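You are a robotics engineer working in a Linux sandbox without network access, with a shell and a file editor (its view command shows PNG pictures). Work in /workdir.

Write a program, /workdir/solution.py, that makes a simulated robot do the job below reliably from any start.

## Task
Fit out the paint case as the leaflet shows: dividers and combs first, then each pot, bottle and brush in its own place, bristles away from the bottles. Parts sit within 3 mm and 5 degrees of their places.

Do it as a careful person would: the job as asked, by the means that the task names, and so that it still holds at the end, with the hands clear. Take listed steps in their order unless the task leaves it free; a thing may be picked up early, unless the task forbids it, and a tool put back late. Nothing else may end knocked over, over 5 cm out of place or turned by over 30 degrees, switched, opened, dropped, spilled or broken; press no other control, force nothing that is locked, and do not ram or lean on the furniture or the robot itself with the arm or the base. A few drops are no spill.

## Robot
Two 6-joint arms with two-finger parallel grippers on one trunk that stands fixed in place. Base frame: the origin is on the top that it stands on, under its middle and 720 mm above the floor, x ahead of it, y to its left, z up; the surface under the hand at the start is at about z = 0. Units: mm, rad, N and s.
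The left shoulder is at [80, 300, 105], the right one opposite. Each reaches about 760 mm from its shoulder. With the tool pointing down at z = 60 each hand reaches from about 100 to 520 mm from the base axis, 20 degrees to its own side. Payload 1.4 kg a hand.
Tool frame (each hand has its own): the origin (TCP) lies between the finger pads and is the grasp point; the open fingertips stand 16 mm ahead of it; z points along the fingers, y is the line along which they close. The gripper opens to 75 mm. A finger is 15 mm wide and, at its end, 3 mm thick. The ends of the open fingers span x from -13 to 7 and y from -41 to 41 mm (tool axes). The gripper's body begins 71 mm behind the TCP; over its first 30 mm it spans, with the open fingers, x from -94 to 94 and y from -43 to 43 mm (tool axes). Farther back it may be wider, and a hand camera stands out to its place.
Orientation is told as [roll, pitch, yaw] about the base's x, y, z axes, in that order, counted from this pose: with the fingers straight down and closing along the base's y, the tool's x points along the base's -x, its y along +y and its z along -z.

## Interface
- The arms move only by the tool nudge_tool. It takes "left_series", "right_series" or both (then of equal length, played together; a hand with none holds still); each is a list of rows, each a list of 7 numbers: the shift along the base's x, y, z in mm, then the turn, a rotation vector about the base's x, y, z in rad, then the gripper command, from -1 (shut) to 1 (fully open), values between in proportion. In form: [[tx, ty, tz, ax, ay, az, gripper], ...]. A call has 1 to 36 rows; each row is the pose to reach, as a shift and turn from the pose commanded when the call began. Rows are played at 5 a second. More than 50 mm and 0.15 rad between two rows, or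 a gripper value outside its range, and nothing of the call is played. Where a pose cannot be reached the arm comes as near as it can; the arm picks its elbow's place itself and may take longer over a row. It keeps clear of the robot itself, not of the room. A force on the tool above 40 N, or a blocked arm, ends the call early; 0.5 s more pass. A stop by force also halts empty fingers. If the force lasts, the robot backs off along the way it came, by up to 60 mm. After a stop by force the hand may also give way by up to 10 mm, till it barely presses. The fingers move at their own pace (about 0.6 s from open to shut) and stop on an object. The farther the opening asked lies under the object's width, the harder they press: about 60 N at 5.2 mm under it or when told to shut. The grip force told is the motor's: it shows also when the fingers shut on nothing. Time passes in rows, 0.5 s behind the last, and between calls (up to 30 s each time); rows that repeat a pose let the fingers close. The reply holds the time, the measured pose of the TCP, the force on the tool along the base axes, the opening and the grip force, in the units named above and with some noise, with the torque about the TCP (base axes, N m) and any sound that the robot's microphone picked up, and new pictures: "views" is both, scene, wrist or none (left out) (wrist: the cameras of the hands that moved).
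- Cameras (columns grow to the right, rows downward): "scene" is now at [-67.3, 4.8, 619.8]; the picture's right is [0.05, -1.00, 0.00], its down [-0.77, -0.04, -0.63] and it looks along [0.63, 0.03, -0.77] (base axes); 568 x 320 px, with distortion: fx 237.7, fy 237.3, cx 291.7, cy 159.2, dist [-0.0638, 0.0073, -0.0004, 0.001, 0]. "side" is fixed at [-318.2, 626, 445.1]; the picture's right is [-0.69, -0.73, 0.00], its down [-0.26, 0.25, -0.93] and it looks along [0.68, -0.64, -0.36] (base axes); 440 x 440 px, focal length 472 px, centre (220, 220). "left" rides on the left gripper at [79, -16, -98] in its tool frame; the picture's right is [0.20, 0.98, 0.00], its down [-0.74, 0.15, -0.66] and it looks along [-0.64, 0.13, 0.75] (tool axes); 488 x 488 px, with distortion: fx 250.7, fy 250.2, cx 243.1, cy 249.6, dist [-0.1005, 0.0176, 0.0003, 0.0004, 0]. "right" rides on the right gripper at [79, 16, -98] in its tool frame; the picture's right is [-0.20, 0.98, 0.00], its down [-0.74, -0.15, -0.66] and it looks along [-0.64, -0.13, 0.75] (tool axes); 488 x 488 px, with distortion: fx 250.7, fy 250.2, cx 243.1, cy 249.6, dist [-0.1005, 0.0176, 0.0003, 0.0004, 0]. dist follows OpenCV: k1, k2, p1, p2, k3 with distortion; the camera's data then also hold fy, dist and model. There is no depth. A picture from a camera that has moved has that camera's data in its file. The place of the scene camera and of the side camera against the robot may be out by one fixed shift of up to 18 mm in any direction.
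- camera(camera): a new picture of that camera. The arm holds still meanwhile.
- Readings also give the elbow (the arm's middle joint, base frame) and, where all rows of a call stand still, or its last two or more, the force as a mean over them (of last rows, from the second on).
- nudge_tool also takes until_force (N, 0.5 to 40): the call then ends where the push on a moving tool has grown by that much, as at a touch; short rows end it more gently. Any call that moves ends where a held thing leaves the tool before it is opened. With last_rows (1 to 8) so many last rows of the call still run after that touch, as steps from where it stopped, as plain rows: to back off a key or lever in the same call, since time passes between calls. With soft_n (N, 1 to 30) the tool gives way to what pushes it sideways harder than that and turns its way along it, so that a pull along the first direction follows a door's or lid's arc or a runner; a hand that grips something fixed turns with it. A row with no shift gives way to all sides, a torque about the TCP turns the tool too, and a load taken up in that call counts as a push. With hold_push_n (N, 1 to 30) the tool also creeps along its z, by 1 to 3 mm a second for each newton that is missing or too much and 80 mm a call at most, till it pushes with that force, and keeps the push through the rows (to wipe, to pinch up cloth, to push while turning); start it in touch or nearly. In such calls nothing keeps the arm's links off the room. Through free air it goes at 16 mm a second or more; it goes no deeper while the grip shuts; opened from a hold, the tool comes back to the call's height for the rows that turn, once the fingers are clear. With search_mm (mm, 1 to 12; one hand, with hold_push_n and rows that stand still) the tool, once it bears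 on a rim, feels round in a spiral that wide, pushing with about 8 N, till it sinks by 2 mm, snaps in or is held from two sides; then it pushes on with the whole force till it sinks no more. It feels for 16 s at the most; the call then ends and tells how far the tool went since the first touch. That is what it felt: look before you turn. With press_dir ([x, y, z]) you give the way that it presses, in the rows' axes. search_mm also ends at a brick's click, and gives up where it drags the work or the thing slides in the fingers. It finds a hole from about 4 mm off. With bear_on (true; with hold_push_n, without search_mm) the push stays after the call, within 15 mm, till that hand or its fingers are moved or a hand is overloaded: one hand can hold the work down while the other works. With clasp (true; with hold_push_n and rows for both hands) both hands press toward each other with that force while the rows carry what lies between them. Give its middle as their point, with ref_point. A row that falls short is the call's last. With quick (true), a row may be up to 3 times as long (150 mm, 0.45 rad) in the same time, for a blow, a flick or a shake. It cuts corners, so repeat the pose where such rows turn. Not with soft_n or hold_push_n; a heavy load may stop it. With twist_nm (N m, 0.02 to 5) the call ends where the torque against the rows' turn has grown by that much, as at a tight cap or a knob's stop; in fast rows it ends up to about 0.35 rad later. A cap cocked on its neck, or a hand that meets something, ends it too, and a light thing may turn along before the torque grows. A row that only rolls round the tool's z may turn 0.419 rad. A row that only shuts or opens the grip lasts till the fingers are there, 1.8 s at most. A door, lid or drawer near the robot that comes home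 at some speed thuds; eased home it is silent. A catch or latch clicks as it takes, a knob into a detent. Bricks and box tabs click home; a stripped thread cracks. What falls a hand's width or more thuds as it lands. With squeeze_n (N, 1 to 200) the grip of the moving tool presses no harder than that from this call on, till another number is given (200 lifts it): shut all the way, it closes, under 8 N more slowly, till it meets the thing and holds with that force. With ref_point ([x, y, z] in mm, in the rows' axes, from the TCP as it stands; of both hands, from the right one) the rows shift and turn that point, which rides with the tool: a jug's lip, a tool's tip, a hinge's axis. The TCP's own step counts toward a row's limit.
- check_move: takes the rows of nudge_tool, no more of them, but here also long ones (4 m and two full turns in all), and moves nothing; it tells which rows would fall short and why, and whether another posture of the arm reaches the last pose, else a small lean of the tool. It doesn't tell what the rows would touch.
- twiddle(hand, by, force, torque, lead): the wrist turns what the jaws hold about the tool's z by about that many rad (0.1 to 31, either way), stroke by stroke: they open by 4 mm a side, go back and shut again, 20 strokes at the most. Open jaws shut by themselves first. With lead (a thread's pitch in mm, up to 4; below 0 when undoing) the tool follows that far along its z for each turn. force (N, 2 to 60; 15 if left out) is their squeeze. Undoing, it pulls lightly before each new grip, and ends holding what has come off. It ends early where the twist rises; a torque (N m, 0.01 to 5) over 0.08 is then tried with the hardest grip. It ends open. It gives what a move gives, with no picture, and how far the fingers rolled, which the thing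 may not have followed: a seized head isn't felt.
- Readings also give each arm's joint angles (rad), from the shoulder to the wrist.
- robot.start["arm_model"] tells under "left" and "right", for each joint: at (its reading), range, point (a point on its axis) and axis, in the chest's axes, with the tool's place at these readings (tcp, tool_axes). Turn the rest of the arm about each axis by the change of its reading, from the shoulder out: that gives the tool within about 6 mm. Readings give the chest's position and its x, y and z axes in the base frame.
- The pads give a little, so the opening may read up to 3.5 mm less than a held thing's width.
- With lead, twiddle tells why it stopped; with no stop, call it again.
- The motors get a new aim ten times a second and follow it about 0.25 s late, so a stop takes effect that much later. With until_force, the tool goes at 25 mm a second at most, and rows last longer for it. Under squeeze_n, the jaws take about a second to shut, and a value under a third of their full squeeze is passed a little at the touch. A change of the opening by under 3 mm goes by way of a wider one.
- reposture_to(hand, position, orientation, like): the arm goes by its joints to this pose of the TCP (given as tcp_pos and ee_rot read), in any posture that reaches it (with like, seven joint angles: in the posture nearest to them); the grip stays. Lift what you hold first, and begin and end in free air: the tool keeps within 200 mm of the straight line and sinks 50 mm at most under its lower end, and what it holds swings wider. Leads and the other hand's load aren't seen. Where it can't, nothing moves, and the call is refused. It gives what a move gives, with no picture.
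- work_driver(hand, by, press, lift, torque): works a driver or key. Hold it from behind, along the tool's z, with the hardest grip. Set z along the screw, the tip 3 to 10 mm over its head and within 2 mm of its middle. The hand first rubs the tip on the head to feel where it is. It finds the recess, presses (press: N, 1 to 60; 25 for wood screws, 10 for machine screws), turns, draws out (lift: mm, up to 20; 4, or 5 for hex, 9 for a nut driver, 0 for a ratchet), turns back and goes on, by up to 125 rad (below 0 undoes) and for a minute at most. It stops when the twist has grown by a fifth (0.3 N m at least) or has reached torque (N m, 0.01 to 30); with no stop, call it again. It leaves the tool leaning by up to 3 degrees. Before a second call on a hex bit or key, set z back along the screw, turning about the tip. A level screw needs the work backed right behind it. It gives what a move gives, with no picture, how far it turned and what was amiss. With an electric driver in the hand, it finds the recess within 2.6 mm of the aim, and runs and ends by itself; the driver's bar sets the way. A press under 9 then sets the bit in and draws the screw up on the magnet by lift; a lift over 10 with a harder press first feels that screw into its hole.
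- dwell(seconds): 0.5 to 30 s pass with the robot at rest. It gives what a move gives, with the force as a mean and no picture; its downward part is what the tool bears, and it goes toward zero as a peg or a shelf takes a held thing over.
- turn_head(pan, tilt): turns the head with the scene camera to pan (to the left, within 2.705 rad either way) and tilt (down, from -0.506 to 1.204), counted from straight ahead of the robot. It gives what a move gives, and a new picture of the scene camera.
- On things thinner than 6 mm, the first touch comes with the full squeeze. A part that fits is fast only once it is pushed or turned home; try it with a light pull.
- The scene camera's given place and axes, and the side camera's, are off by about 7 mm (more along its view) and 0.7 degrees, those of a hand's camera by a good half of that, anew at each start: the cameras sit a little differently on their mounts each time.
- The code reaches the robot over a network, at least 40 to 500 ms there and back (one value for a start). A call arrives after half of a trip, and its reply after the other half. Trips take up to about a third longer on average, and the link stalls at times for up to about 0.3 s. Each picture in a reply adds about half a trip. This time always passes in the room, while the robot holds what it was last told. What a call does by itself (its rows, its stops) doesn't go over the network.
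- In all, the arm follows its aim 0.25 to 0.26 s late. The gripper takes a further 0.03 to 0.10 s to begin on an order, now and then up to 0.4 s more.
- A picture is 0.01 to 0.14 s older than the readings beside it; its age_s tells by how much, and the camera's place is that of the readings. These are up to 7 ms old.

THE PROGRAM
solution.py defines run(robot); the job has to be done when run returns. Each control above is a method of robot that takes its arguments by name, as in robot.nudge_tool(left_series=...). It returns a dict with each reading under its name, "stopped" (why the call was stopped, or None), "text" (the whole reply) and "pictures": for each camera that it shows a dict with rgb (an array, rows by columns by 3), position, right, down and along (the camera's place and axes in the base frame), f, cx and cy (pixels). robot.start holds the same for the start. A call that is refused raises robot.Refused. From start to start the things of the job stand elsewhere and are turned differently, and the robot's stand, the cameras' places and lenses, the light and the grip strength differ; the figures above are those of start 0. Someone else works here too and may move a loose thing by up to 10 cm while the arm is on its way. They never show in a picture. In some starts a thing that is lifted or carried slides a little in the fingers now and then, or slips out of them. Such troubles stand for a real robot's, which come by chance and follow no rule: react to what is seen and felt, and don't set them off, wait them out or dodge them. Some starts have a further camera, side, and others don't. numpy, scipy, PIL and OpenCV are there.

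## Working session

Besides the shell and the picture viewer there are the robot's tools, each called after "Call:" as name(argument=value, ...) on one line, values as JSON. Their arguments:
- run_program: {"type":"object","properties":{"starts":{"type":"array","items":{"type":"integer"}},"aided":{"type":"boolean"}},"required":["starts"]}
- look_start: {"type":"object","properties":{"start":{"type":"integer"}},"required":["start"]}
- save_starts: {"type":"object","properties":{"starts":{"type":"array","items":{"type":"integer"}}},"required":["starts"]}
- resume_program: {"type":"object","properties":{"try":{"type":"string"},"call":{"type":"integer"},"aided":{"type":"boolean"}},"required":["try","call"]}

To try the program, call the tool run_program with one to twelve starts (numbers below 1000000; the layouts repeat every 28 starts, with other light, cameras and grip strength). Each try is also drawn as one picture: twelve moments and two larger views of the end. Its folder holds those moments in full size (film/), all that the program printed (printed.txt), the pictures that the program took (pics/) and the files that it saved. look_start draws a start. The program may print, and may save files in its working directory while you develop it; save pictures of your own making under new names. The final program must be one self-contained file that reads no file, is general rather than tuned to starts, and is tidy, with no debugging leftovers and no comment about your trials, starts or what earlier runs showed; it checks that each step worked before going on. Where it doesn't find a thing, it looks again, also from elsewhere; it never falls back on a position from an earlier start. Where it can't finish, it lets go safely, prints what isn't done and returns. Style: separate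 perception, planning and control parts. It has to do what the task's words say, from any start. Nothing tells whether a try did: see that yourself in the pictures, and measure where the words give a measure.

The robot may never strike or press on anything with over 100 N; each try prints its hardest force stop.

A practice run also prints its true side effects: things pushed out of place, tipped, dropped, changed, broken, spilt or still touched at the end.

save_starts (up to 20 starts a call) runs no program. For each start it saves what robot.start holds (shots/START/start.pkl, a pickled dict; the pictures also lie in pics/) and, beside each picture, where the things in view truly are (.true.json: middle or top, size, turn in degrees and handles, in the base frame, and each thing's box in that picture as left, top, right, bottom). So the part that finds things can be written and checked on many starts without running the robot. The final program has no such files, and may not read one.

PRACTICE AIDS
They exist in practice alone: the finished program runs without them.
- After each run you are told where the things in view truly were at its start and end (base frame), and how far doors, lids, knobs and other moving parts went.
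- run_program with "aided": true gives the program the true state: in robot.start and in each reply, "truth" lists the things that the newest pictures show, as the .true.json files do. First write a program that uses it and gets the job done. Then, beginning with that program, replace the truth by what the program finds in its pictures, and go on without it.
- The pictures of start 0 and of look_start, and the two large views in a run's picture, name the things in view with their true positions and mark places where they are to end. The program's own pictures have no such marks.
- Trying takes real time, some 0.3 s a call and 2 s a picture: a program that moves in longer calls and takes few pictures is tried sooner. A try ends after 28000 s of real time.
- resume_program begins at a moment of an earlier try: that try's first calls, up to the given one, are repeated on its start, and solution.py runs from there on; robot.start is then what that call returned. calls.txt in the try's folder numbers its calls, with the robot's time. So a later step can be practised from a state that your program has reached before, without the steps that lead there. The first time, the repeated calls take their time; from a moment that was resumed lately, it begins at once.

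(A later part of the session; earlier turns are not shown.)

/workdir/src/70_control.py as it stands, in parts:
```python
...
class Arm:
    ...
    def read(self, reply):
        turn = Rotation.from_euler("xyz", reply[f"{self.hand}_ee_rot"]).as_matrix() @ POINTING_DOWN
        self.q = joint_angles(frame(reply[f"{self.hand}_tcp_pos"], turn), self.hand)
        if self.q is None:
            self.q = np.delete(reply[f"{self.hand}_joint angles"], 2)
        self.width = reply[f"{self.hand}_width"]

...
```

Call:
run_program(starts=[16,17,18,19,20,21,22,23,24,25,26,27], aided=true)

```text
start 16: the program ran to its end; ended at 340 s after 127 calls; force stops 0; side effects: none; picture: runs/027_start16/film.png
truly, at the start (base frame, mm): wooden paint case middle [374.0, 83.0, 22.0], turned -87.0 degrees; long divider middle [163.0, 136.0, 20.0], turned -92.0 degrees; short divider middle [413.0, 499.0, 20.0], turned -71.0 degrees; short divider middle [425.0, 465.0, 20.0], turned -71.0 degrees; short divider middle [437.0, 431.0, 20.0], turned -71.0 degrees; short divider middle [448.0, 397.0, 20.0], turned -71.0 degrees; short divider middle [460.0, 363.0, 20.0], turned -71.0 degrees; brush comb middle [237.0, 168.0, 15.0], turned -167.0 degrees; brush comb middle [233.0, 9.0, 15.0], turned -1.0 degrees; red paint pot middle [64.0, -150.0, 28.0], turned -26.0 degrees; orange paint pot middle [256.0, -267.0, 28.0], turned 72.0 degrees; yellow paint pot middle [444.0, -144.0, 28.0], turned -118.0 degrees; green paint pot middle [370.0, -344.0, 28.0], turned -65.0 degrees; blue paint pot middle [423.0, -270.0, 28.0], turned 38.0 degrees; purple paint pot middle [360.0, -128.0, 28.0], turned 163.0 degrees; oil bottle middle [126.0, -80.0, 37.0],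 turned -131.0 degrees
truly, at the end (base frame, mm): wooden paint case middle [374.0, 83.0, 22.0], turned -87.0 degrees; long divider middle [115.0, 5.0, 15.0], turned -48.0 degrees; short divider middle [413.0, 499.0, 20.0], turned -71.0 degrees; short divider middle [425.0, 465.0, 20.0], turned -71.0 degrees; short divider middle [437.0, 431.0, 20.0], turned -71.0 degrees; short divider middle [448.0, 397.0, 20.0], turned -71.0 degrees; short divider middle [460.0, 363.0, 20.0], turned -71.0 degrees; brush comb middle [237.0, 168.0, 15.0], turned -167.0 degrees; brush comb middle [233.0, 9.0, 15.0], turned -1.0 degrees; red paint pot middle [64.0, -150.0, 28.0], turned -26.0 degrees; orange paint pot middle [256.0, -267.0, 28.0], turned 72.0 degrees; yellow paint pot middle [444.0, -144.0, 28.0], turned -118.0 degrees; green paint pot middle [370.0, -344.0, 28.0], turned -65.0 degrees; blue paint pot middle [423.0, -270.0, 28.0], turned 38.0 degrees; purple paint pot middle [360.0, -128.0, 28.0], turned 163.0 degrees; oil bottle middle [126.0, -80.0, 37.0], turned -131.0 degrees
Try 1: there is no clear way for the left arm.
Try 2: there is no clear way for the left arm.
Try 3: there is no clear way for the left arm.
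Try 4: there is no room to set the long divider down.
Try 5: there is no clear way for the left arm.
Try 6: there is no room to set the long divider down.
Try 7: there is no clear way for the left arm.
Traceback (most recent call last):
  File "solution.py", line 2136, in run
    job.work()
    ~~~~~~~~^^
  File "solution.py", line 2045, in work
    self.fit(part)
    ~~~~~~~~^^^^^^
  File "solution.py", line 2034, in fit
    self.recover(regrip=True)
    ~~~~~~~~~~~~^^^^^^^^^^^^^
  File "solution.py", line 2017, in recover
    self.set_down(part, plan_setting_down(self.world, part))
    ~~~~~~~~~~~~~^^^^^^^^^^^^^^^^^^^^^^^^^^^^^^^^^^^^^^^^^^^
  File "solution.py", line 1851, in set_down
    raise Trouble(f"there is no room to set the {part.name} down")
<run_path>.Trouble: there is no room to set the long divider down
Not done: long divider, short divider 1, short divider 2, short divider 3, short divider 4, short divider 5, comb 1, comb 2, red pot, orange pot, yellow pot, green pot, blue pot, purple pot, brown bottle, oil bottle, black brush, blue brush, green brush, red brush.
calls 127 wall 847

start 17: the program ran to its end; ended at 1521 s after 639 calls; force stops 0; side effects: none; picture: runs/027_start17/film.png
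truly, at the start (base frame, mm): wooden paint case middle [369.0, 120.0, 22.0], turned -91.0 degrees; long divider middle [196.0, 141.0, 20.0], turned -93.0 degrees; short divider middle [398.0, 470.0, 20.0], turned -79.0 degrees; short divider middle [405.0, 435.0, 20.0], turned -79.0 degrees; short divider middle [413.0, 399.0, 20.0], turned -79.0 degrees; short divider middle [420.0, 364.0, 20.0], turned -79.0 degrees; short divider middle [427.0, 329.0, 20.0], turned -79.0 degrees; brush comb middle [242.0, 216.0, 15.0], turned -1.0 degrees; brush comb middle [239.0, 5.0, 15.0], turned 2.0 degrees; red paint pot middle [456.0, -323.0, 28.0], turned 99.0 degrees; orange paint pot middle [364.0, -335.0, 28.0], turned -108.0 degrees; yellow paint pot middle [407.0, -136.0, 28.0], turned -13.0 degrees; green paint pot middle [265.0, -170.0, 28.0], turned 179.0 degrees; blue paint pot middle [204.0, -202.0, 28.0], turned 38.0 degrees; purple paint pot middle [489.0, -138.0, 28.0], turned 63.0 degrees; oil bottle middle [84.0, 99.0, 37.0], turned -127.0 degrees
truly, at the end (base frame, mm): wooden paint case middle [369.0, 120.0, 22.0], turned -91.0 degrees; long divider middle [407.0, 120.0, 27.0], turned -91.0 degrees; short divider middle [427.0, 210.0, 27.0], turned -92.0 degrees; short divider middle [426.0, 164.0, 27.0], turned -91.0 degrees; short divider middle [425.0, 120.0, 27.0], turned -92.0 degrees; short divider middle [424.0, 74.0, 27.0], turned -91.0 degrees; short divider middle [423.0, 29.0, 27.0], turned -92.0 degrees; brush comb middle [338.0, 181.0, 20.0], turned 89.0 degrees; brush comb middle [335.0, 86.0, 20.0], turned 89.0 degrees; red paint pot middle [435.0, 234.0, 40.0], turned -143.0 degrees; orange paint pot middle [432.0, 185.0, 40.0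], turned -33.0 degrees; yellow paint pot middle [432.0, 143.0, 40.0], turned -30.0 degrees; green paint pot middle [431.0, 96.0, 40.0], turned 163.0 degrees; blue paint pot middle [432.0, 53.0, 40.0], turned 83.0 degrees; purple paint pot middle [429.0, 6.0, 40.0], turned 104.0 degrees; oil bottle middle [309.0, 11.0, 49.0], turned -37.0 degrees
Try 1: the green pot isn't in its place.
Try 1: the red brush isn't in its place.
The paint case is fitted out.
calls 639 wall 2870

start 18: the program ran to its end; ended at 4557 s after 1731 calls; force stops 0; side effects: none; picture: runs/027_start18/film.png
truly, at the start (base frame, mm): wooden paint case middle [380.0, 195.0, 22.0], turned -93.0 degrees; long divider middle [204.0, 201.0, 20.0], turned -87.0 degrees; short divider middle [430.0, 583.0, 20.0], turned -100.0 degrees; short divider middle [424.0, 548.0, 20.0], turned -100.0 degrees; short divider middle [418.0, 512.0, 20.0], turned -100.0 degrees; short divider middle [412.0, 477.0, 20.0], turned -100.0 degrees; short divider middle [406.0, 441.0, 20.0], turned -100.0 degrees; brush comb middle [249.0, 280.0, 15.0], turned 178.0 degrees; brush comb middle [124.0, 183.0, 15.0], turned 122.0 degrees; red paint pot middle [461.0, -151.0, 28.0], turned -174.0 degrees; orange paint pot middle [502.0, -95.0, 28.0], turned 6.0 degrees; yellow paint pot middle [423.0, -39.0, 28.0], turned -106.0 degrees; green paint pot middle [254.0, -21.0, 28.0], turned 132.0 degrees; blue paint pot middle [108.0, -163.0, 28.0], turned -47.0 degrees; purple paint pot middle [115.0, 31.0, 28.0], turned -102.0 degrees; oil bottle middle [257.0, -118.0, 37.0], turned 62.0 degrees
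truly, at the end (base frame, mm): wooden paint case middle [380.0, 195.0, 22.0], turned -93.0 degrees; long divider middle [417.0, 193.0, 27.0], turned -93.0 degrees; short divider middle [441.0, 282.0, 27.0], turned -94.0 degrees; short divider middle [438.0, 237.0, 27.0], turned -94.0 degrees; short divider middle [436.0, 193.0, 27.0], turned -94.0 degrees; short divider middle [434.0, 147.0, 27.0], turned -93.0 degrees; short divider middle [431.0, 102.0, 27.0], turned -93.0 degrees; brush comb middle [345.0, 161.0, 20.0], turned -93.0 degrees; brush comb middle [351.0, 256.0, 20.0], turned 87.0 degrees; red paint pot middle [449.0, 303.0, 40.0], turned -141.0 degrees; orange paint pot middle [446.0, 261.0, 40.0], turned 1.0 degrees; yellow paint pot middle [444.0, 215.0, 40.0], turned -125.0 degrees; green paint pot middle [442.0, 171.0, 40.0], turned 144.0 degrees; blue paint pot middle [422.0, -32.0, 18.0], turned 70.0 degrees; purple paint pot middle [436.0, 78.0, 40.0], turned 14.0 degrees; oil bottle middle [316.0, 88.0, 49.0], turned 60.0 degrees
Try 1: the red pot isn't in its place.
Try 2: the left arm was stopped: stopped in row 1 (left hand): the held thing left the tool; the commanded pose is now the measured one.
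The red pot slipped out of the fingers.
Try 1: the left arm was stopped: stopped in row 17 (left hand): the held thing left the tool; the commanded pose is now the measured one.
The blue pot slipped out of the fingers.
Try 2: the blue pot is nowhere to be seen.
Try 3: the blue pot is nowhere to be seen.
Try 4: the blue pot is nowhere to be seen.
Try 5: the blue pot is nowhere to be seen.
Try 6: the blue pot is nowhere to be seen.
Try 7: the blue pot is nowhere to be seen.
Try 1: the purple pot can't be lined up with its place.
Try 1: the red brush isn't in its place.
Try 2: the red brush is out of reach.
Try 3: the red brush is out of reach.
Try 4: the red brush is out of reach.
Try 5: the red brush is out of reach.
Try 6: the red brush is out of reach.
Try 7: the red brush is out of reach.
Try 1: the blue pot is nowhere to be seen.
Try 2: the blue pot is nowhere to be seen.
Try 3: the blue pot is nowhere to be seen.
Try 4: the blue pot is nowhere to be seen.
Try 5: the blue pot is nowhere to be seen.
Try 6: the blue pot is nowhere to be seen.
Try 7: the blue pot is nowhere to be seen.
Not done: blue pot.
calls 1731 wall 6906

start 19: the program ran to its end; ended at 334 s after 124 calls; force stops 0; side effects: pb long is still touched; picture: runs/027_start19/film.png
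truly, at the start (base frame, mm): wooden paint case middle [382.0, 227.0, 22.0], turned -91.0 degrees; long divider middle [152.0, 206.0, 20.0], turned -92.0 degrees; short divider middle [425.0, 548.0, 20.0], turned -99.0 degrees; short divider middle [419.0, 513.0, 20.0], turned -99.0 degrees; short divider middle [414.0, 477.0, 20.0], turned -99.0 degrees; short divider middle [408.0, 442.0, 20.0], turned -99.0 degrees; short divider middle [402.0, 406.0, 20.0], turned -99.0 degrees; brush comb middle [237.0, 329.0, 15.0], turned -20.0 degrees; brush comb middle [217.0, -2.0, 15.0], turned 34.0 degrees; red paint pot middle [232.0, 120.0, 28.0], turned 162.0 degrees; orange paint pot middle [379.0, 40.0, 28.0], turned -84.0 degrees; yellow paint pot middle [89.0, -114.0, 28.0], turned -178.0 degrees; green paint pot middle [136.0, -42.0, 28.0], turned -34.0 degrees; blue paint pot middle [64.0, 153.0, 28.0], turned -120.0 degrees; purple paint pot middle [347.0, -155.0, 28.0], turned -148.0 degrees; oil bottle middle [424.0, -137.0, 37.0], turned 4.0 degrees
truly, at the end (base frame, mm): wooden paint case middle [382.0, 227.0, 22.0], turned -91.0 degrees; long divider middle [-104.0, 547.0, 95.0], turned 128.0 degrees; short divider middle [425.0, 548.0, 20.0], turned -99.0 degrees; short divider middle [419.0, 513.0, 20.0], turned -99.0 degrees; short divider middle [414.0, 477.0, 20.0], turned -99.0 degrees; short divider middle [408.0, 442.0, 20.0], turned -99.0 degrees; short divider middle [402.0, 406.0, 20.0], turned -99.0 degrees; brush comb middle [237.0, 329.0, 15.0], turned -20.0 degrees; brush comb middle [217.0, -2.0, 15.0], turned 34.0 degrees; red paint pot middle [232.0, 120.0, 28.0], turned 162.0 degrees; orange paint pot middle [379.0, 40.0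, 28.0], turned -84.0 degrees; yellow paint pot middle [89.0, -114.0, 28.0], turned -178.0 degrees; green paint pot middle [136.0, -42.0, 28.0], turned -34.0 degrees; blue paint pot middle [64.0, 153.0, 28.0], turned -120.0 degrees; purple paint pot middle [347.0, -155.0, 28.0], turned -148.0 degrees; oil bottle middle [424.0, -137.0, 37.0], turned 4.0 degrees
Try 1: there is no clear way for the left arm.
Try 2: there is no clear way for the left arm.
Try 3: there is no clear way for the left arm.
Try 4: there is no room to set the long divider down.
Try 5: there is no clear way for the left arm.
Try 6: there is no room to set the long divider down.
Try 7: there is no clear way for the left arm.
Traceback (most recent call last):
  File "solution.py", line 2136, in run
    job.work()
    ~~~~~~~~^^
  File "solution.py", line 2045, in work
    self.fit(part)
    ~~~~~~~~^^^^^^
  File "solution.py", line 2034, in fit
    self.recover(regrip=True)
    ~~~~~~~~~~~~^^^^^^^^^^^^^
  File "solution.py", line 2017, in recover
    self.set_down(part, plan_setting_down(self.world, part))
    ~~~~~~~~~~~~~^^^^^^^^^^^^^^^^^^^^^^^^^^^^^^^^^^^^^^^^^^^
  File "solution.py", line 1851, in set_down
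    raise Trouble(f"there is no room to set the {part.name} down")
<run_path>.Trouble: there is no room to set the long divider down
At the end, there is no room to set the long divider down.
Not done: long divider, short divider 1, short divider 2, short divider 3, short divider 4, short divider 5, comb 1, comb 2, red pot, orange pot, yellow pot, green pot, blue pot, purple pot, brown bottle, oil bottle, black brush, blue brush, green brush, red brush.
calls 124 wall 879

start 20: the program ran to its end; ended at 3705 s after 1568 calls; force stops 0; side effects: none; picture: runs/027_start20/film.png
truly, at the start (base frame, mm): wooden paint case middle [387.0, 120.0, 22.0], turned -91.0 degrees; long divider middle [183.0, 118.0, 20.0], turned -88.0 degrees; short divider middle [398.0, 464.0, 20.0], turned -80.0 degrees; short divider middle [405.0, 428.0, 20.0], turned -80.0 degrees; short divider middle [411.0, 393.0, 20.0], turned -80.0 degrees; short divider middle [418.0, 358.0, 20.0], turned -80.0 degrees; short divider middle [424.0, 322.0, 20.0], turned -80.0 degrees; brush comb middle [254.0, 139.0, 15.0], turned 169.0 degrees; brush comb middle [252.0, -88.0, 15.0], turned -151.0 degrees; red paint pot middle [131.0, -135.0, 28.0], turned -2.0 degrees; orange paint pot middle [313.0, -206.0, 28.0], turned 107.0 degrees; yellow paint pot middle [337.0, -133.0, 28.0], turned -86.0 degrees; green paint pot middle [407.0, -167.0, 28.0], turned 25.0 degrees; blue paint pot middle [116.0, -60.0, 28.0], turned 111.0 degrees; purple paint pot middle [123.0, 92.0, 28.0], turned -114.0 degrees; oil bottle middle [149.0, -275.0, 37.0], turned -171.0 degrees
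truly, at the end (base frame, mm): wooden paint case middle [387.0, 120.0, 22.0], turned -91.0 degrees; long divider middle [424.0, 119.0, 27.0], turned -91.0 degrees; short divider middle [444.0, 210.0, 27.0], turned -91.0 degrees; short divider middle [443.0, 164.0, 27.0], turned -90.0 degrees; short divider middle [443.0, 120.0, 27.0], turned -90.0 degrees; short divider middle [442.0, 74.0, 27.0], turned -91.0 degrees; short divider middle [441.0, 29.0, 27.0], turned -90.0 degrees; brush comb middle [355.0, 180.0, 20.0], turned -91.0 degrees; brush comb middle [354.0, 85.0, 20.0], turned -91.0 degrees; red paint pot middle [451.0, 234.0, 40.0], turned 87.0 degrees; orange paint pot middle [375.0, -149.0, 18.0], turned 173.0 degrees; yellow paint pot middle [450.0, 144.0, 40.0], turned -90.0 degrees; green paint pot middle [449.0, 99.0, 40.0], turned 21.0 degrees; blue paint pot middle [449.0, 51.0, 40.0], turned 50.0 degrees; purple paint pot middle [449.0, 8.0, 40.0], turned -55.0 degrees; oil bottle middle [327.0, 11.0, 49.0], turned 23.0 degrees
Try 1: the left arm was stopped: stopped in row 9 (left hand): the held thing left the tool; the commanded pose is now the measured one.
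The orange pot slipped out of the fingers.
Try 2: the orange pot is nowhere to be seen.
Try 3: the orange pot is nowhere to be seen.
Try 4: the orange pot is nowhere to be seen.
Try 5: the orange pot is nowhere to be seen.
Try 6: the orange pot is nowhere to be seen.
Try 7: the orange pot is nowhere to be seen.
Try 1: the oil bottle is out of reach.
Try 2: the oil bottle is out of reach.
Try 3: the oil bottle is out of reach.
Try 4: the oil bottle is out of reach.
Try 1: the orange pot is nowhere to be seen.
Try 2: the orange pot is nowhere to be seen.
Try 3: the orange pot is nowhere to be seen.
Try 4: the orange pot is nowhere to be seen.
Try 5: the orange pot is nowhere to be seen.
Try 6: the orange pot is nowhere to be seen.
Try 7: the orange pot is nowhere to be seen.
Not done: orange pot.
calls 1568 wall 5572

start 21: the program ran to its end; ended at 1484 s after 623 calls; force stops 0; side effects: none; picture: runs/027_start21/film.png
truly, at the start (base frame, mm): wooden paint case middle [372.0, 222.0, 22.0], turned -90.0 degrees; long divider middle [190.0, 184.0, 20.0], turned -89.0 degrees; short divider middle [448.0, 581.0, 20.0], turned -84.0 degrees; short divider middle [452.0, 545.0, 20.0], turned -84.0 degrees; short divider middle [456.0, 510.0, 20.0], turned -84.0 degrees; short divider middle [460.0, 474.0, 20.0], turned -84.0 degrees; short divider middle [464.0, 438.0, 20.0], turned -84.0 degrees; brush comb middle [239.0, 245.0, 15.0], turned 174.0 degrees; brush comb middle [86.0, 129.0, 15.0], turned -19.0 degrees; red paint pot middle [361.0, -126.0, 28.0], turned -33.0 degrees; orange paint pot middle [317.0, 19.0, 28.0], turned 21.0 degrees; yellow paint pot middle [91.0, -140.0, 28.0], turned -85.0 degrees; green paint pot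 middle [102.0, -35.0, 28.0], turned 94.0 degrees; blue paint pot middle [385.0, -38.0, 28.0], turned 38.0 degrees; purple paint pot middle [265.0, -51.0, 28.0], turned -3.0 degrees; oil bottle middle [237.0, 89.0, 37.0], turned 43.0 degrees
truly, at the end (base frame, mm): wooden paint case middle [372.0, 222.0, 22.0], turned -90.0 degrees; long divider middle [409.0, 222.0, 27.0], turned -90.0 degrees; short divider middle [427.0, 312.0, 27.0], turned -90.0 degrees; short divider middle [427.0, 267.0, 27.0], turned -90.0 degrees; short divider middle [427.0, 222.0, 27.0], turned -90.0 degrees; short divider middle [428.0, 177.0, 27.0], turned -90.0 degrees; short divider middle [428.0, 132.0, 27.0], turned -90.0 degrees; brush comb middle [339.0, 282.0, 20.0], turned -90.0 degrees; brush comb middle [339.0, 186.0, 20.0], turned 90.0 degrees; red paint pot middle [434.0, 337.0, 40.0], turned 27.0 degrees; orange paint pot middle [433.0, 290.0, 40.0], turned 21.0 degrees; yellow paint pot middle [434.0, 246.0, 40.0], turned -40.0 degrees; green paint pot middle [434.0, 201.0, 40.0], turned 169.0 degrees; blue paint pot middle [434.0, 156.0, 40.0], turned 23.0 degrees; purple paint pot middle [434.0, 108.0, 40.0], turned 28.0 degrees; oil bottle middle [314.0, 111.0, 49.0], turned 28.0 degrees
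Try 1: the purple pot isn't in its place.
The paint case is fitted out.
calls 623 wall 2842

start 22: the program ran to its end; ended at 1336 s after 595 calls; force stops 0; side effects: none; picture: runs/027_start22/film.png
truly, at the start (base frame, mm): wooden paint case middle [385.0, 155.0, 22.0], turned -91.0 degrees; long divider middle [194.0, 120.0, 20.0], turned -94.0 degrees; short divider middle [400.0, 519.0, 20.0], turned -78.0 degrees; short divider middle [408.0, 484.0, 20.0], turned -78.0 degrees; short divider middle [416.0, 449.0, 20.0], turned -78.0 degrees; short divider middle [423.0, 414.0, 20.0], turned -78.0 degrees; short divider middle [431.0, 379.0, 20.0], turned -78.0 degrees; brush comb middle [331.0, 378.0, 15.0], turned 5.0 degrees; brush comb middle [157.0, -88.0, 15.0], turned -100.0 degrees; red paint pot middle [247.0, -118.0, 28.0], turned -68.0 degrees; orange paint pot middle [337.0, -219.0, 28.0], turned -42.0 degrees; yellow paint pot middle [60.0, 113.0, 28.0], turned -48.0 degrees; green paint pot middle [571.0, -173.0, 28.0], turned -95.0 degrees; blue paint pot middle [506.0, -133.0, 28.0], turned -46.0 degrees; purple paint pot middle [372.0, -110.0, 28.0], turned -151.0 degrees; oil bottle middle [143.0, -18.0, 37.0], turned -152.0 degrees
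truly, at the end (base frame, mm): wooden paint case middle [385.0, 155.0, 22.0], turned -91.0 degrees; long divider middle [421.0, 155.0, 27.0], turned -91.0 degrees; short divider middle [441.0, 244.0, 27.0], turned -90.0 degrees; short divider middle [441.0, 199.0, 27.0], turned -90.0 degrees; short divider middle [440.0, 155.0, 27.0], turned -91.0 degrees; short divider middle [440.0, 109.0, 27.0], turned -91.0 degrees; short divider middle [439.0, 64.0, 27.0], turned -90.0 degrees; brush comb middle [352.0, 215.0, 20.0], turned -91.0 degrees; brush comb middle [351.0, 120.0, 20.0], turned -91.0 degrees; red paint pot middle [447.0, 268.0, 40.0], turned -8.0 degrees; orange paint pot middle [448.0, 223.0, 40.0], turned -43.0 degrees; yellow paint pot middle [447.0, 178.0, 40.0], turned 42.0 degrees; green paint pot middle [447.0, 134.0, 40.0], turned -63.0 degrees; blue paint pot middle [447.0, 86.0, 40.0], turned -19.0 degrees; purple paint pot middle [445.0, 42.0, 40.0], turned -151.0 degrees; oil bottle middle [325.0, 44.0, 49.0], turned 148.0 degrees
Try 1: the green pot isn't in its place.
The paint case is fitted out.
calls 595 wall 2600

start 23: the program ran to its end; ended at 4110 s after 1827 calls; force stops 0; side effects: none; picture: runs/027_start23/film.png
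truly, at the start (base frame, mm): wooden paint case middle [366.0, -103.0, 22.0], turned -91.0 degrees; long divider middle [155.0, -72.0, 20.0], turned -84.0 degrees; short divider middle [406.0, 306.0, 20.0], turned -79.0 degrees; short divider middle [413.0, 270.0, 20.0], turned -79.0 degrees; short divider middle [420.0, 235.0, 20.0], turned -79.0 degrees; short divider middle [427.0, 200.0, 20.0], turned -79.0 degrees; short divider middle [434.0, 164.0, 20.0], turned -79.0 degrees; brush comb middle [205.0, 2.0, 15.0], turned -5.0 degrees; brush comb middle [227.0, -135.0, 15.0], turned 15.0 degrees; red paint pot middle [354.0, -399.0, 28.0], turned -3.0 degrees; orange paint pot middle [154.0, -279.0, 28.0], turned -31.0 degrees; yellow paint pot middle [208.0, -473.0, 28.0], turned 100.0 degrees; green paint pot middle [304.0, -533.0, 28.0], turned -27.0 degrees; blue paint pot middle [429.0, -312.0, 28.0], turned -5.0 degrees; purple paint pot middle [65.0, -83.0, 28.0], turned 17.0 degrees; oil bottle middle [224.0, -371.0, 37.0], turned -174.0 degrees
truly, at the end (base frame, mm): wooden paint case middle [366.0, -103.0, 22.0], turned -91.0 degrees; long divider middle [403.0, -104.0, 27.0], turned -91.0 degrees; short divider middle [424.0, -15.0, 27.0], turned -91.0 degrees; short divider middle [423.0, -59.0, 27.0], turned -92.0 degrees; short divider middle [422.0, -105.0, 27.0], turned -92.0 degrees; short divider middle [420.0, -150.0, 27.0], turned -92.0 degrees; short divider middle [419.0, -194.0, 27.0], turned -92.0 degrees; brush comb middle [335.0, -42.0, 20.0], turned -91.0 degrees; brush comb middle [332.0, -138.0, 20.0], turned -91.0 degrees; red paint pot middle [431.0, 7.0, 40.0], turned 55.0 degrees; orange paint pot middle [431.0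, -36.0, 40.0], turned -32.0 degrees; yellow paint pot middle [428.0, -83.0, 40.0], turned -125.0 degrees; green paint pot middle [428.0, -128.0, 40.0], turned 75.0 degrees; blue paint pot middle [476.0, -216.0, 18.0], turned 179.0 degrees; purple paint pot middle [426.0, -171.0, 40.0], turned -1.0 degrees; oil bottle middle [304.0, -212.0, 49.0], turned -37.0 degrees
Try 1: the long divider doesn't go in.
Try 2: the long divider sticks.
Try 1: the comb 2 is out of reach.
Try 1: the red pot isn't in its place.
Try 2: the red pot isn't in its place.
Try 1: the right arm was stopped: stopped in row 11 (right hand): the held thing left the tool; the commanded pose is now the measured one.
The blue pot slipped out of the fingers.
Try 2: the blue pot is nowhere to be seen.
Try 3: the blue pot is nowhere to be seen.
Try 4: the blue pot is nowhere to be seen.
Try 5: the blue pot is nowhere to be seen.
Try 6: the blue pot is nowhere to be seen.
Try 7: the blue pot is nowhere to be seen.
Try 1: something is in the right hand's way.
Try 2: the purple pot can't be lined up with its place.
Try 3: the purple pot can't be lined up with its place.
Try 4: something is in the right hand's way.
Try 5: the purple pot can't be lined up with its place.
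Try 6: something is in the right hand's way.
Try 7: something is in the right hand's way.
Try 1: the black brush isn't in its place.
Try 1: there is no clear way for the right arm.
Try 1: the purple pot is nowhere to be seen.
Try 2: the purple pot is nowhere to be seen.
Try 3: the purple pot is nowhere to be seen.
Try 4: the purple pot is nowhere to be seen.
Try 5: the purple pot is nowhere to be seen.
Try 6: the purple pot is nowhere to be seen.
Try 7: the purple pot is nowhere to be seen.
Not done: purple pot.
calls 1827 wall 6580

start 24: the program ran to its end; ended at 1828 s after 723 calls; force stops 0; side effects: none; picture: runs/027_start24/film.png
truly, at the start (base frame, mm): wooden paint case middle [316.0, 150.0, 22.0], turned -83.0 degrees; long divider middle [138.0, 150.0, 20.0], turned -90.0 degrees; short divider middle [349.0, 505.0, 20.0], turned -82.0 degrees; short divider middle [354.0, 469.0, 20.0], turned -82.0 degrees; short divider middle [359.0, 433.0, 20.0], turned -82.0 degrees; short divider middle [364.0, 398.0, 20.0], turned -82.0 degrees; short divider middle [370.0, 362.0, 20.0], turned -82.0 degrees; brush comb middle [177.0, 247.0, 15.0], turned -4.0 degrees; brush comb middle [32.0, 120.0, 15.0], turned -68.0 degrees; red paint pot middle [52.0, -150.0, 28.0], turned 51.0 degrees; orange paint pot middle [158.0, -165.0, 28.0], turned -147.0 degrees; yellow paint pot middle [173.0, -240.0, 28.0], turned -12.0 degrees; green paint pot middle [282.0, -184.0, 28.0], turned 109.0 degrees; blue paint pot middle [424.0, -212.0, 28.0], turned -158.0 degrees; purple paint pot middle [207.0, -61.0, 28.0], turned -136.0 degrees; oil bottle middle [342.0, -105.0, 37.0], turned -148.0 degrees
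truly, at the end (base frame, mm): wooden paint case middle [316.0, 150.0, 22.0], turned -83.0 degrees; long divider middle [353.0, 155.0, 27.0], turned -83.0 degrees; short divider middle [361.0, 247.0, 27.0], turned -84.0 degrees; short divider middle [366.0, 201.0, 27.0], turned -83.0 degrees; short divider middle [372.0, 157.0, 27.0], turned -83.0 degrees; short divider middle [377.0, 112.0, 27.0], turned -83.0 degrees; short divider middle [382.0, 67.0, 27.0], turned -83.0 degrees; brush comb middle [276.0, 206.0, 20.0], turned 97.0 degrees; brush comb middle [287.0, 112.0, 20.0], turned -84.0 degrees; red paint pot middle [52.0, -150.0, 28.0], turned 51.0 degrees; orange paint pot middle [371.0, 226.0, 40.0], turned -21.0 degrees; yellow paint pot middle [375.0, 182.0, 40.0], turned 57.0 degrees; green paint pot middle [381.0, 136.0, 40.0], turned 116.0 degrees; blue paint pot middle [386.0, 90.0, 40.0], turned -104.0 degrees; purple paint pot middle [392.0, 46.0, 40.0], turned -99.0 degrees; oil bottle middle [271.0, 34.0, 49.0], turned -125.0 degrees
Try 1: the comb 2 doesn't go in.
Try 2: the comb 2 doesn't go in.
Try 3: the comb 2 doesn't go in.
Try 1: the red pot can't be made out.
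Try 2: there is no clear way for the left arm.
Try 3: there is no clear way for the left arm.
Try 4: there is no clear way for the left arm.
Try 5: there is no clear way for the left arm.
Try 6: there is no clear way for the left arm.
Try 7: there is no clear way for the left arm.
Try 1: there is no clear way for the left arm.
Try 2: there is no clear way for the left arm.
Try 3: there is no clear way for the left arm.
Try 4: there is no clear way for the left arm.
Try 5: there is no clear way for the left arm.
Try 6: there is no clear way for the left arm.
Try 7: there is no clear way for the left arm.
Not done: red pot.
calls 723 wall 3508

start 25: the program ran to its end; ended at 1607 s after 659 calls; force stops 0; side effects: none; picture: runs/027_start25/film.png
truly, at the start (base frame, mm): wooden paint case middle [373.0, 5.0, 22.0], turned -86.0 degrees; long divider middle [184.0, 62.0, 20.0], turned -92.0 degrees; short divider middle [415.0, 379.0, 20.0], turned -74.0 degrees; short divider middle [425.0, 344.0, 20.0], turned -74.0 degrees; short divider middle [435.0, 310.0, 20.0], turned -74.0 degrees; short divider middle [445.0, 275.0, 20.0], turned -74.0 degrees; short divider middle [455.0, 241.0, 20.0], turned -74.0 degrees; brush comb middle [243.0, 54.0, 15.0], turned -5.0 degrees; brush comb middle [229.0, -80.0, 15.0], turned 20.0 degrees; red paint pot middle [520.0, -283.0, 28.0], turned 61.0 degrees; orange paint pot middle [184.0, -186.0, 28.0], turned -31.0 degrees; yellow paint pot middle [125.0, -93.0, 28.0], turned 175.0 degrees; green paint pot middle [391.0, -345.0, 28.0], turned 102.0 degrees; blue paint pot middle [118.0, -27.0, 28.0], turned -116.0 degrees; purple paint pot middle [312.0, -239.0, 28.0], turned -174.0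 degrees; oil bottle middle [203.0, -321.0, 37.0], turned -88.0 degrees
truly, at the end (base frame, mm): wooden paint case middle [373.0, 5.0, 22.0], turned -86.0 degrees; long divider middle [410.0, 7.0, 27.0], turned -86.0 degrees; short divider middle [423.0, 98.0, 27.0], turned -86.0 degrees; short divider middle [426.0, 53.0, 27.0], turned -86.0 degrees; short divider middle [428.0, 8.0, 27.0], turned -86.0 degrees; short divider middle [431.0, -37.0, 27.0], turned -86.0 degrees; short divider middle [435.0, -82.0, 27.0], turned -86.0 degrees; brush comb middle [336.0, 63.0, 20.0], turned 94.0 degrees; brush comb middle [343.0, -32.0, 20.0], turned -86.0 degrees; red paint pot middle [429.0, 122.0, 40.0], turned 113.0 degrees; orange paint pot middle [430.0, 75.0, 40.0], turned -27.0 degrees; yellow paint pot middle [434.0, 30.0, 40.0], turned -151.0 degrees; green paint pot middle [436.0, -14.0, 40.0], turned 166.0 degrees; blue paint pot middle [441.0, -60.0, 40.0], turned 143.0 degrees; purple paint pot middle [443.0, -104.0, 40.0], turned -125.0 degrees; oil bottle middle [323.0, -111.0, 49.0], turned 111.0 degrees
Try 1: the red pot isn't in its place.
Try 1: the orange pot isn't in its place.
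Try 1: the yellow pot isn't in its place.
The paint case is fitted out.
calls 659 wall 2928

start 26: the program ran to its end; ended at 1449 s after 610 calls; force stops 0; side effects: none; picture: runs/027_start26/film.png
truly, at the start (base frame, mm): wooden paint case middle [344.0, 118.0, 22.0], turned -90.0 degrees; long divider middle [198.0, 140.0, 20.0], turned -104.0 degrees; short divider middle [483.0, 491.0, 20.0], turned -121.0 degrees; short divider middle [464.0, 460.0, 20.0], turned -121.0 degrees; short divider middle [446.0, 429.0, 20.0], turned -121.0 degrees; short divider middle [427.0, 398.0, 20.0], turned -121.0 degrees; short divider middle [408.0, 367.0, 20.0], turned -121.0 degrees; brush comb middle [96.0, 75.0, 15.0], turned -47.0 degrees; brush comb middle [117.0, -138.0, 15.0], turned 173.0 degrees; red paint pot middle [351.0, -258.0, 28.0], turned -95.0 degrees; orange paint pot middle [378.0, -148.0, 28.0], turned -2.0 degrees; yellow paint pot middle [572.0, -198.0, 28.0], turned 102.0 degrees; green paint pot middle [228.0, -315.0, 28.0], turned -116.0 degrees; blue paint pot middle [288.0, -215.0, 28.0], turned 172.0 degrees; purple paint pot middle [360.0, -319.0, 28.0], turned -6.0 degrees; oil bottle middle [136.0, -53.0, 37.0], turned 67.0 degrees
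truly, at the end (base frame, mm): wooden paint case middle [344.0, 118.0, 22.0], turned -90.0 degrees; long divider middle [380.0, 118.0, 27.0], turned -90.0 degrees; short divider middle [399.0, 207.0, 27.0], turned -89.0 degrees; short divider middle [399.0, 163.0, 27.0], turned -90.0 degrees; short divider middle [399.0, 118.0, 27.0], turned -90.0 degrees; short divider middle [399.0, 72.0, 27.0], turned -90.0 degrees; short divider middle [399.0, 27.0, 27.0], turned -90.0 degrees; brush comb middle [310.0, 82.0, 20.0], turned 90.0 degrees; brush comb middle [310.0, 177.0, 20.0], turned -90.0 degrees; red paint pot middle [405.0, 229.0, 40.0], turned -83.0 degrees; orange paint pot middle [406.0, 186.0, 40.0], turned -1.0 degrees; yellow paint pot middle [407.0, 139.0, 40.0], turned 102.0 degrees; green paint pot middle [407.0, 95.0, 40.0], turned 19.0 degrees; blue paint pot middle [406.0, 50.0, 40.0], turned -127.0 degrees; purple paint pot middle [407.0, 4.0, 40.0], turned 54.0 degrees; oil bottle middle [286.0, 6.0, 49.0], turned 7.0 degrees
Try 1: there is no clear way for the left arm.
Try 1: the red pot isn't in its place.
The paint case is fitted out.
calls 610 wall 2723

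start 27: the program ran to its end; ended at 1726 s after 745 calls; force stops 0; side effects: none; picture: runs/027_start27/film.png
truly, at the start (base frame, mm): wooden paint case middle [371.0, -100.0, 22.0], turned -90.0 degrees; long divider middle [191.0, -128.0, 20.0], turned -91.0 degrees; short divider middle [396.0, 263.0, 20.0], turned -74.0 degrees; short divider middle [406.0, 229.0, 20.0], turned -74.0 degrees; short divider middle [416.0, 194.0, 20.0], turned -74.0 degrees; short divider middle [426.0, 160.0, 20.0], turned -74.0 degrees; short divider middle [436.0, 125.0, 20.0], turned -74.0 degrees; brush comb middle [232.0, -54.0, 15.0], turned -1.0 degrees; brush comb middle [222.0, -319.0, 15.0], turned -179.0 degrees; red paint pot middle [226.0, -424.0, 28.0], turned 57.0 degrees; orange paint pot middle [315.0, -500.0, 28.0], turned 102.0 degrees; yellow paint pot middle [274.0, -289.0, 28.0], turned 149.0 degrees; green paint pot middle [126.0, -447.0, 28.0], turned -78.0 degrees; blue paint pot middle [317.0, -377.0, 28.0], turned 63.0 degrees; purple paint pot middle [462.0, -492.0, 28.0], turned -128.0 degrees; oil bottle middle [389.0, -447.0, 37.0], turned 19.0 degrees
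truly, at the end (base frame, mm): wooden paint case middle [371.0, -100.0, 22.0], turned -90.0 degrees; long divider middle [408.0, -100.0, 27.0], turned -90.0 degrees; short divider middle [427.0, -10.0, 27.0], turned -90.0 degrees; short divider middle [427.0, -55.0, 27.0], turned -90.0 degrees; short divider middle [427.0, -100.0, 27.0], turned -90.0 degrees; short divider middle [427.0, -145.0, 27.0], turned -90.0 degrees; short divider middle [427.0, -190.0, 27.0], turned -90.0 degrees; brush comb middle [338.0, -135.0, 20.0], turned -90.0 degrees; brush comb middle [339.0, -40.0, 20.0], turned -90.0 degrees; red paint pot middle [433.0, 13.0, 40.0], turned 177.0 degrees; orange paint pot middle [434.0, -32.0, 40.0], turned -167.0 degrees; yellow paint pot middle [434.0, -77.0, 40.0], turned -120.0 degrees; green paint pot middle [433.0, -123.0, 40.0], turned -18.0 degrees; blue paint pot middle [434.0, -168.0, 40.0], turned 138.0 degrees; purple paint pot middle [433.0, -213.0, 40.0], turned -38.0 degrees; oil bottle middle [313.0, -211.0, 49.0], turned 92.0 degrees
Try 1: the black brush isn't in its place.
Try 1: the blue brush isn't in its place.
Try 1: the green brush isn't in its place.
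Try 1: the black brush isn't in its place.
The paint case is fitted out.
calls 745 wall 3234
```

```bash
cd /workdir && for s in 18 20 23; do echo == $s; grep -B9 -m2 "held thing left" runs/027_start$s/log.txt | cut -c1-170 | grep -v "^--" | head -24; done; grep -B12 "held thing left" runs/027_start18/log.txt | tail -14 | cut -c1-170
```

```text
== 18
300 plan red pot left 0.03 False [ 0.    0.   56.    0.   -0.15  0.  ]
303   locate ['case'] e0.86 c0.69 s1.49 sh0.62 [-1.29 -1.05 -1.42 -0.23  0.25 -0.43] 1.6s
303   locate ['red pot'] e0.98 c0.43 s1.40 sh0.80 [ 0.04 -0.44  0.76 -0.72 -0.58  0.  ] 0.4s
305 at grip [ 1.4   0.33  1.76 -0.09 -0.48 -0.05]
306 width 34.60 [ 1.61  0.04  1.76 -0.09 -0.48 -0.05]
310   locate ['red pot'] e0.56 c0.27 s0.46 sh0.81 [-4.75 -0.01  1.69 -0.01  8.65  0.  ] 0.6s
310   locate ['red pot'] e0.57 c0.27 s0.46 sh0.81 [-4.88 -0.    1.79 -0.    8.69  0.  ] 0.5s
310   locate ['red pot'] e0.58 c0.27 s0.48 sh0.81 [-0.21  0.   -0.1  -0.01  0.32  0.  ] 0.5s
310   locate ['case'] e0.80 c0.71 s1.40 sh0.54 [ 0.11 -0.54 -1.63  0.06  0.24  0.07] 1.4s
311 !! nudge_tool stopped in row 1 (left hand): the held thing left the tool; the commanded pose is now the measured one []
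311 TROUBLE red pot the left arm was stopped: stopped in row 1 (left hand): the held thing left the tool; the commanded pose is now the measured one
== 20
308   locate ['red pot'] e0.94 c0.54 s1.43 sh0.71 [-0.1   0.36 -0.23 -0.69 -0.14  0.  ] 0.4s
308   locate ['red pot'] e0.91 c0.53 s1.41 sh0.71 [-0.35  0.82  0.01 -0.02 -0.   -0.  ] 0.3s
308   measured red pot [-0.12  0.89  0.01 -0.02  0.   -0.  ]
308 inspected red pot [-0.12  0.89  0.01 -0.02  0.   -0.  ]
308 checkpoint done red pot wall 1455
308 plan orange pot left 0.73 False [ 0.   0.  56.   0.  -0.6  0. ]
311   locate ['orange pot'] e0.95 c0.40 s1.77 sh1.00 [-0.66 -3.19  2.46 -0.09 -0.04 -0.23] 0.7s
314 at grip [-1.38  1.25 -1.42  0.24  0.19 -0.17]
315 width 34.70 [-1.58  1.16 -1.32  0.24  0.19 -0.17]
317 !! nudge_tool stopped in row 9 (left hand): the held thing left the tool; the commanded pose is now the measured one []
317 TROUBLE orange pot the left arm was stopped: stopped in row 9 (left hand): the held thing left the tool; the commanded pose is now the measured one
== 23
581   locate ['green pot'] e0.95 c0.52 s1.35 sh0.67 [-0.08  0.11  0.01  0.28  0.4   0.  ] 0.4s
581   locate ['green pot'] e0.95 c0.52 s1.36 sh0.68 [ 0.31 -0.15 -0.01  0.    0.01  0.  ] 0.3s
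581   measured green pot [ 0.29  0.2  -0.01 -0.    0.    0.  ]
581 inspected green pot [ 0.29  0.2  -0.01 -0.    0.    0.  ]
581 checkpoint done green pot wall 2392
581 plan blue pot right 0.19 False [ 0.   0.  56.   0.  -0.3  0. ]
584   locate ['blue pot'] e0.97 c0.59 s1.98 sh1.00 [-0.61 -2.45 -1.42 -0.2   0.1  -0.29] 0.6s
586 at grip [ 0.94  0.39  1.6  -0.1  -0.38 -0.02]
587 width 34.60 [ 1.04  0.49  1.71 -0.04 -0.43 -0.06]
589 !! nudge_tool stopped in row 11 (right hand): the held thing left the tool; the commanded pose is now the measured one []
589 TROUBLE blue pot the right arm was stopped: stopped in row 11 (right hand): the held thing left the tool; the commanded pose is now the measured one
416   locate ['green pot'] e0.93 c0.48 s1.29 sh0.67 [-0.89  0.39 -0.04 -0.47 -0.01  0.  ] 0.4s
416   locate ['green pot'] e0.94 c0.48 s1.31 sh0.67 [-1.01  1.48 -0.   -0.01 -0.    0.  ] 0.3s
416   measured green pot [ 0.34  1.77 -0.   -0.01  0.01  0.  ]
416 inspected green pot [ 0.45  1.74 -0.03 -0.01  0.01 -0.  ]
416 checkpoint done green pot wall 1816
416 plan blue pot left 1.39 False [ 0.   0.  56.   0.  -0.6  0. ]
420   locate ['blue pot'] e0.89 c0.67 s1.87 sh1.00 [-1.14 -9.08  4.25 -0.29  0.17 -0.65] 0.8s
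421 not admitted [ 1.41  0.25  1.66  0.61  1.33 -0.34]
421 plan blue pot left 1.89 False [ 0.    0.   56.    0.   -0.75  0.  ]
424   locate ['blue pot'] e0.96 c0.65 s1.88 sh1.00 [ 1.97  1.18  5.09 -0.69  0.18 -3.26] 0.5s
426 at grip [ 0.05 -1.17  1.36 -0.2  -0.21  0.  ]
427 width 34.80 [ 0.34 -1.18  1.64 -0.3  -0.14  0.07]
429 !! nudge_tool stopped in row 17 (left hand): the held thing left the tool; the commanded pose is now the measured one []
429 TROUBLE blue pot the left arm was stopped: stopped in row 17 (left hand): the held thing left the tool; the commanded pose is now the measured one
```

```bash
cd /workdir && cat > dev/t.py <<'E'
import glob,re
rows=[]
for d in sorted(glob.glob('runs/02[457]_*')):
    L=open(d+'/log.txt').read().split('\n'); cur=None
    for l in L:
        m=re.match(r'(\d+) plan (.*?) (left|right) (\S+) (\w+) \[(.*)\]',l)
        if m: cur=dict(run=d[5:],call=m[1],name=m[2],hand=m[3],g=m[6].split(),w=None,slip=''); rows.append(cur)
        m=re.match(r'(\d+) width (\S+)',l)
        if m and cur: cur['w']=float(m[2])
        if '!!' in l and 'held thing' in l and cur: cur['slip']=l[:50]
import collections,numpy as np
for k in ('long','short','comb','pot','bottle','brush'):
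    R=[r for r in rows if k in r['name'] and r['w']]; print(k,len(R),sum(bool(r['slip']) for r in R),np.percentile([r['w'] for r in R],(0,5,25,50,75,95,100)))
P=[r for r in rows if 'pot' in r['name'] and r['w']]
by=collections.defaultdict(list)
for r in P: by[(r['g'][2],r['g'][4])].append(r)
for k,v in sorted(by.items()): print(k,len(v),sum(bool(r['slip']) for r in v),np.percentile([r['w'] for r in v],(0,25,50,75,100)))
for r in rows:
    if r['slip']: print(r)
E
python dev/t.py
```

```text
long 27 0 [3.9  4.   4.1  4.2  4.3  4.47 4.5 ]
short 120 0 [3.8 3.9 4.1 4.2 4.3 4.4 4.7]
comb 46 0 [10.9   11.1   11.125 11.3   11.4   11.5   11.7  ]
pot 177 7 [33.7  34.38 34.5  34.7  34.8  35.   35.1 ]
bottle 44 0 [29.9   30.015 30.3   30.6   30.7   30.8   30.9  ]
brush 91 0 [7.1 7.4 7.5 7.6 7.8 7.9 8. ]
('47.', '0.2') 1 0 [34.9 34.9 34.9 34.9 34.9]
('56.', '-0.15') 37 4 [34.3 34.6 34.8 34.8 35.1]
('56.', '-0.3') 73 1 [34.3 34.5 34.7 34.8 35. ]
('56.', '-0.45') 35 0 [34.2 34.5 34.6 34.7 35. ]
('56.', '-0.6') 15 1 [33.7  34.55 34.6  34.75 34.9 ]
('56.', '-0.75') 10 1 [34.3 34.5 34.6 34.8 34.9]
('56.', '-0.9') 2 0 [34.7   34.775 34.85  34.925 35.   ]
('56.', '0.2') 4 0 [34.6   34.6   34.7   34.875 35.1  ]
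{'run': '024_start4', 'call': '246', 'name': 'green pot', 'hand': 'right', 'g': ['0.', '0.', '56.', '0.', '-0.15', '0.'], 'w': 34.8, 'slip': '252 !! nudge_tool stopped in row 2 (right hand): t'}
{'run': '025_start15', 'call': '293', 'name': 'orange pot', 'hand': 'left', 'g': ['0.', '0.', '56.', '0.', '-0.15', '0.'], 'w': 34.6, 'slip': '300 !! nudge_tool stopped in row 4 (left hand): th'}
{'run': '025_start15', 'call': '304', 'name': 'orange pot', 'hand': 'left', 'g': ['0.', '0.', '56.', '0.', '-0.15', '0.'], 'w': 34.6, 'slip': '310 !! nudge_tool stopped in row 1 (left hand): th'}
{'run': '027_start18', 'call': '300', 'name': 'red pot', 'hand': 'left', 'g': ['0.', '0.', '56.', '0.', '-0.15', '0.'], 'w': 34.6, 'slip': '311 !! nudge_tool stopped in row 1 (left hand): th'}
{'run': '027_start18', 'call': '421', 'name': 'blue pot', 'hand': 'left', 'g': ['0.', '0.', '56.', '0.', '-0.75', '0.'], 'w': 34.8, 'slip': '429 !! nudge_tool stopped in row 17 (left hand): t'}
{'run': '027_start20', 'call': '308', 'name': 'orange pot', 'hand': 'left', 'g': ['0.', '0.', '56.', '0.', '-0.6', '0.'], 'w': 34.7, 'slip': '317 !! nudge_tool stopped in row 9 (left hand): th'}
{'run': '027_start23', 'call': '581', 'name': 'blue pot', 'hand': 'right', 'g': ['0.', '0.', '56.', '0.', '-0.3', '0.'], 'w': 34.6, 'slip': '589 !! nudge_tool stopped in row 11 (right hand): '}
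```

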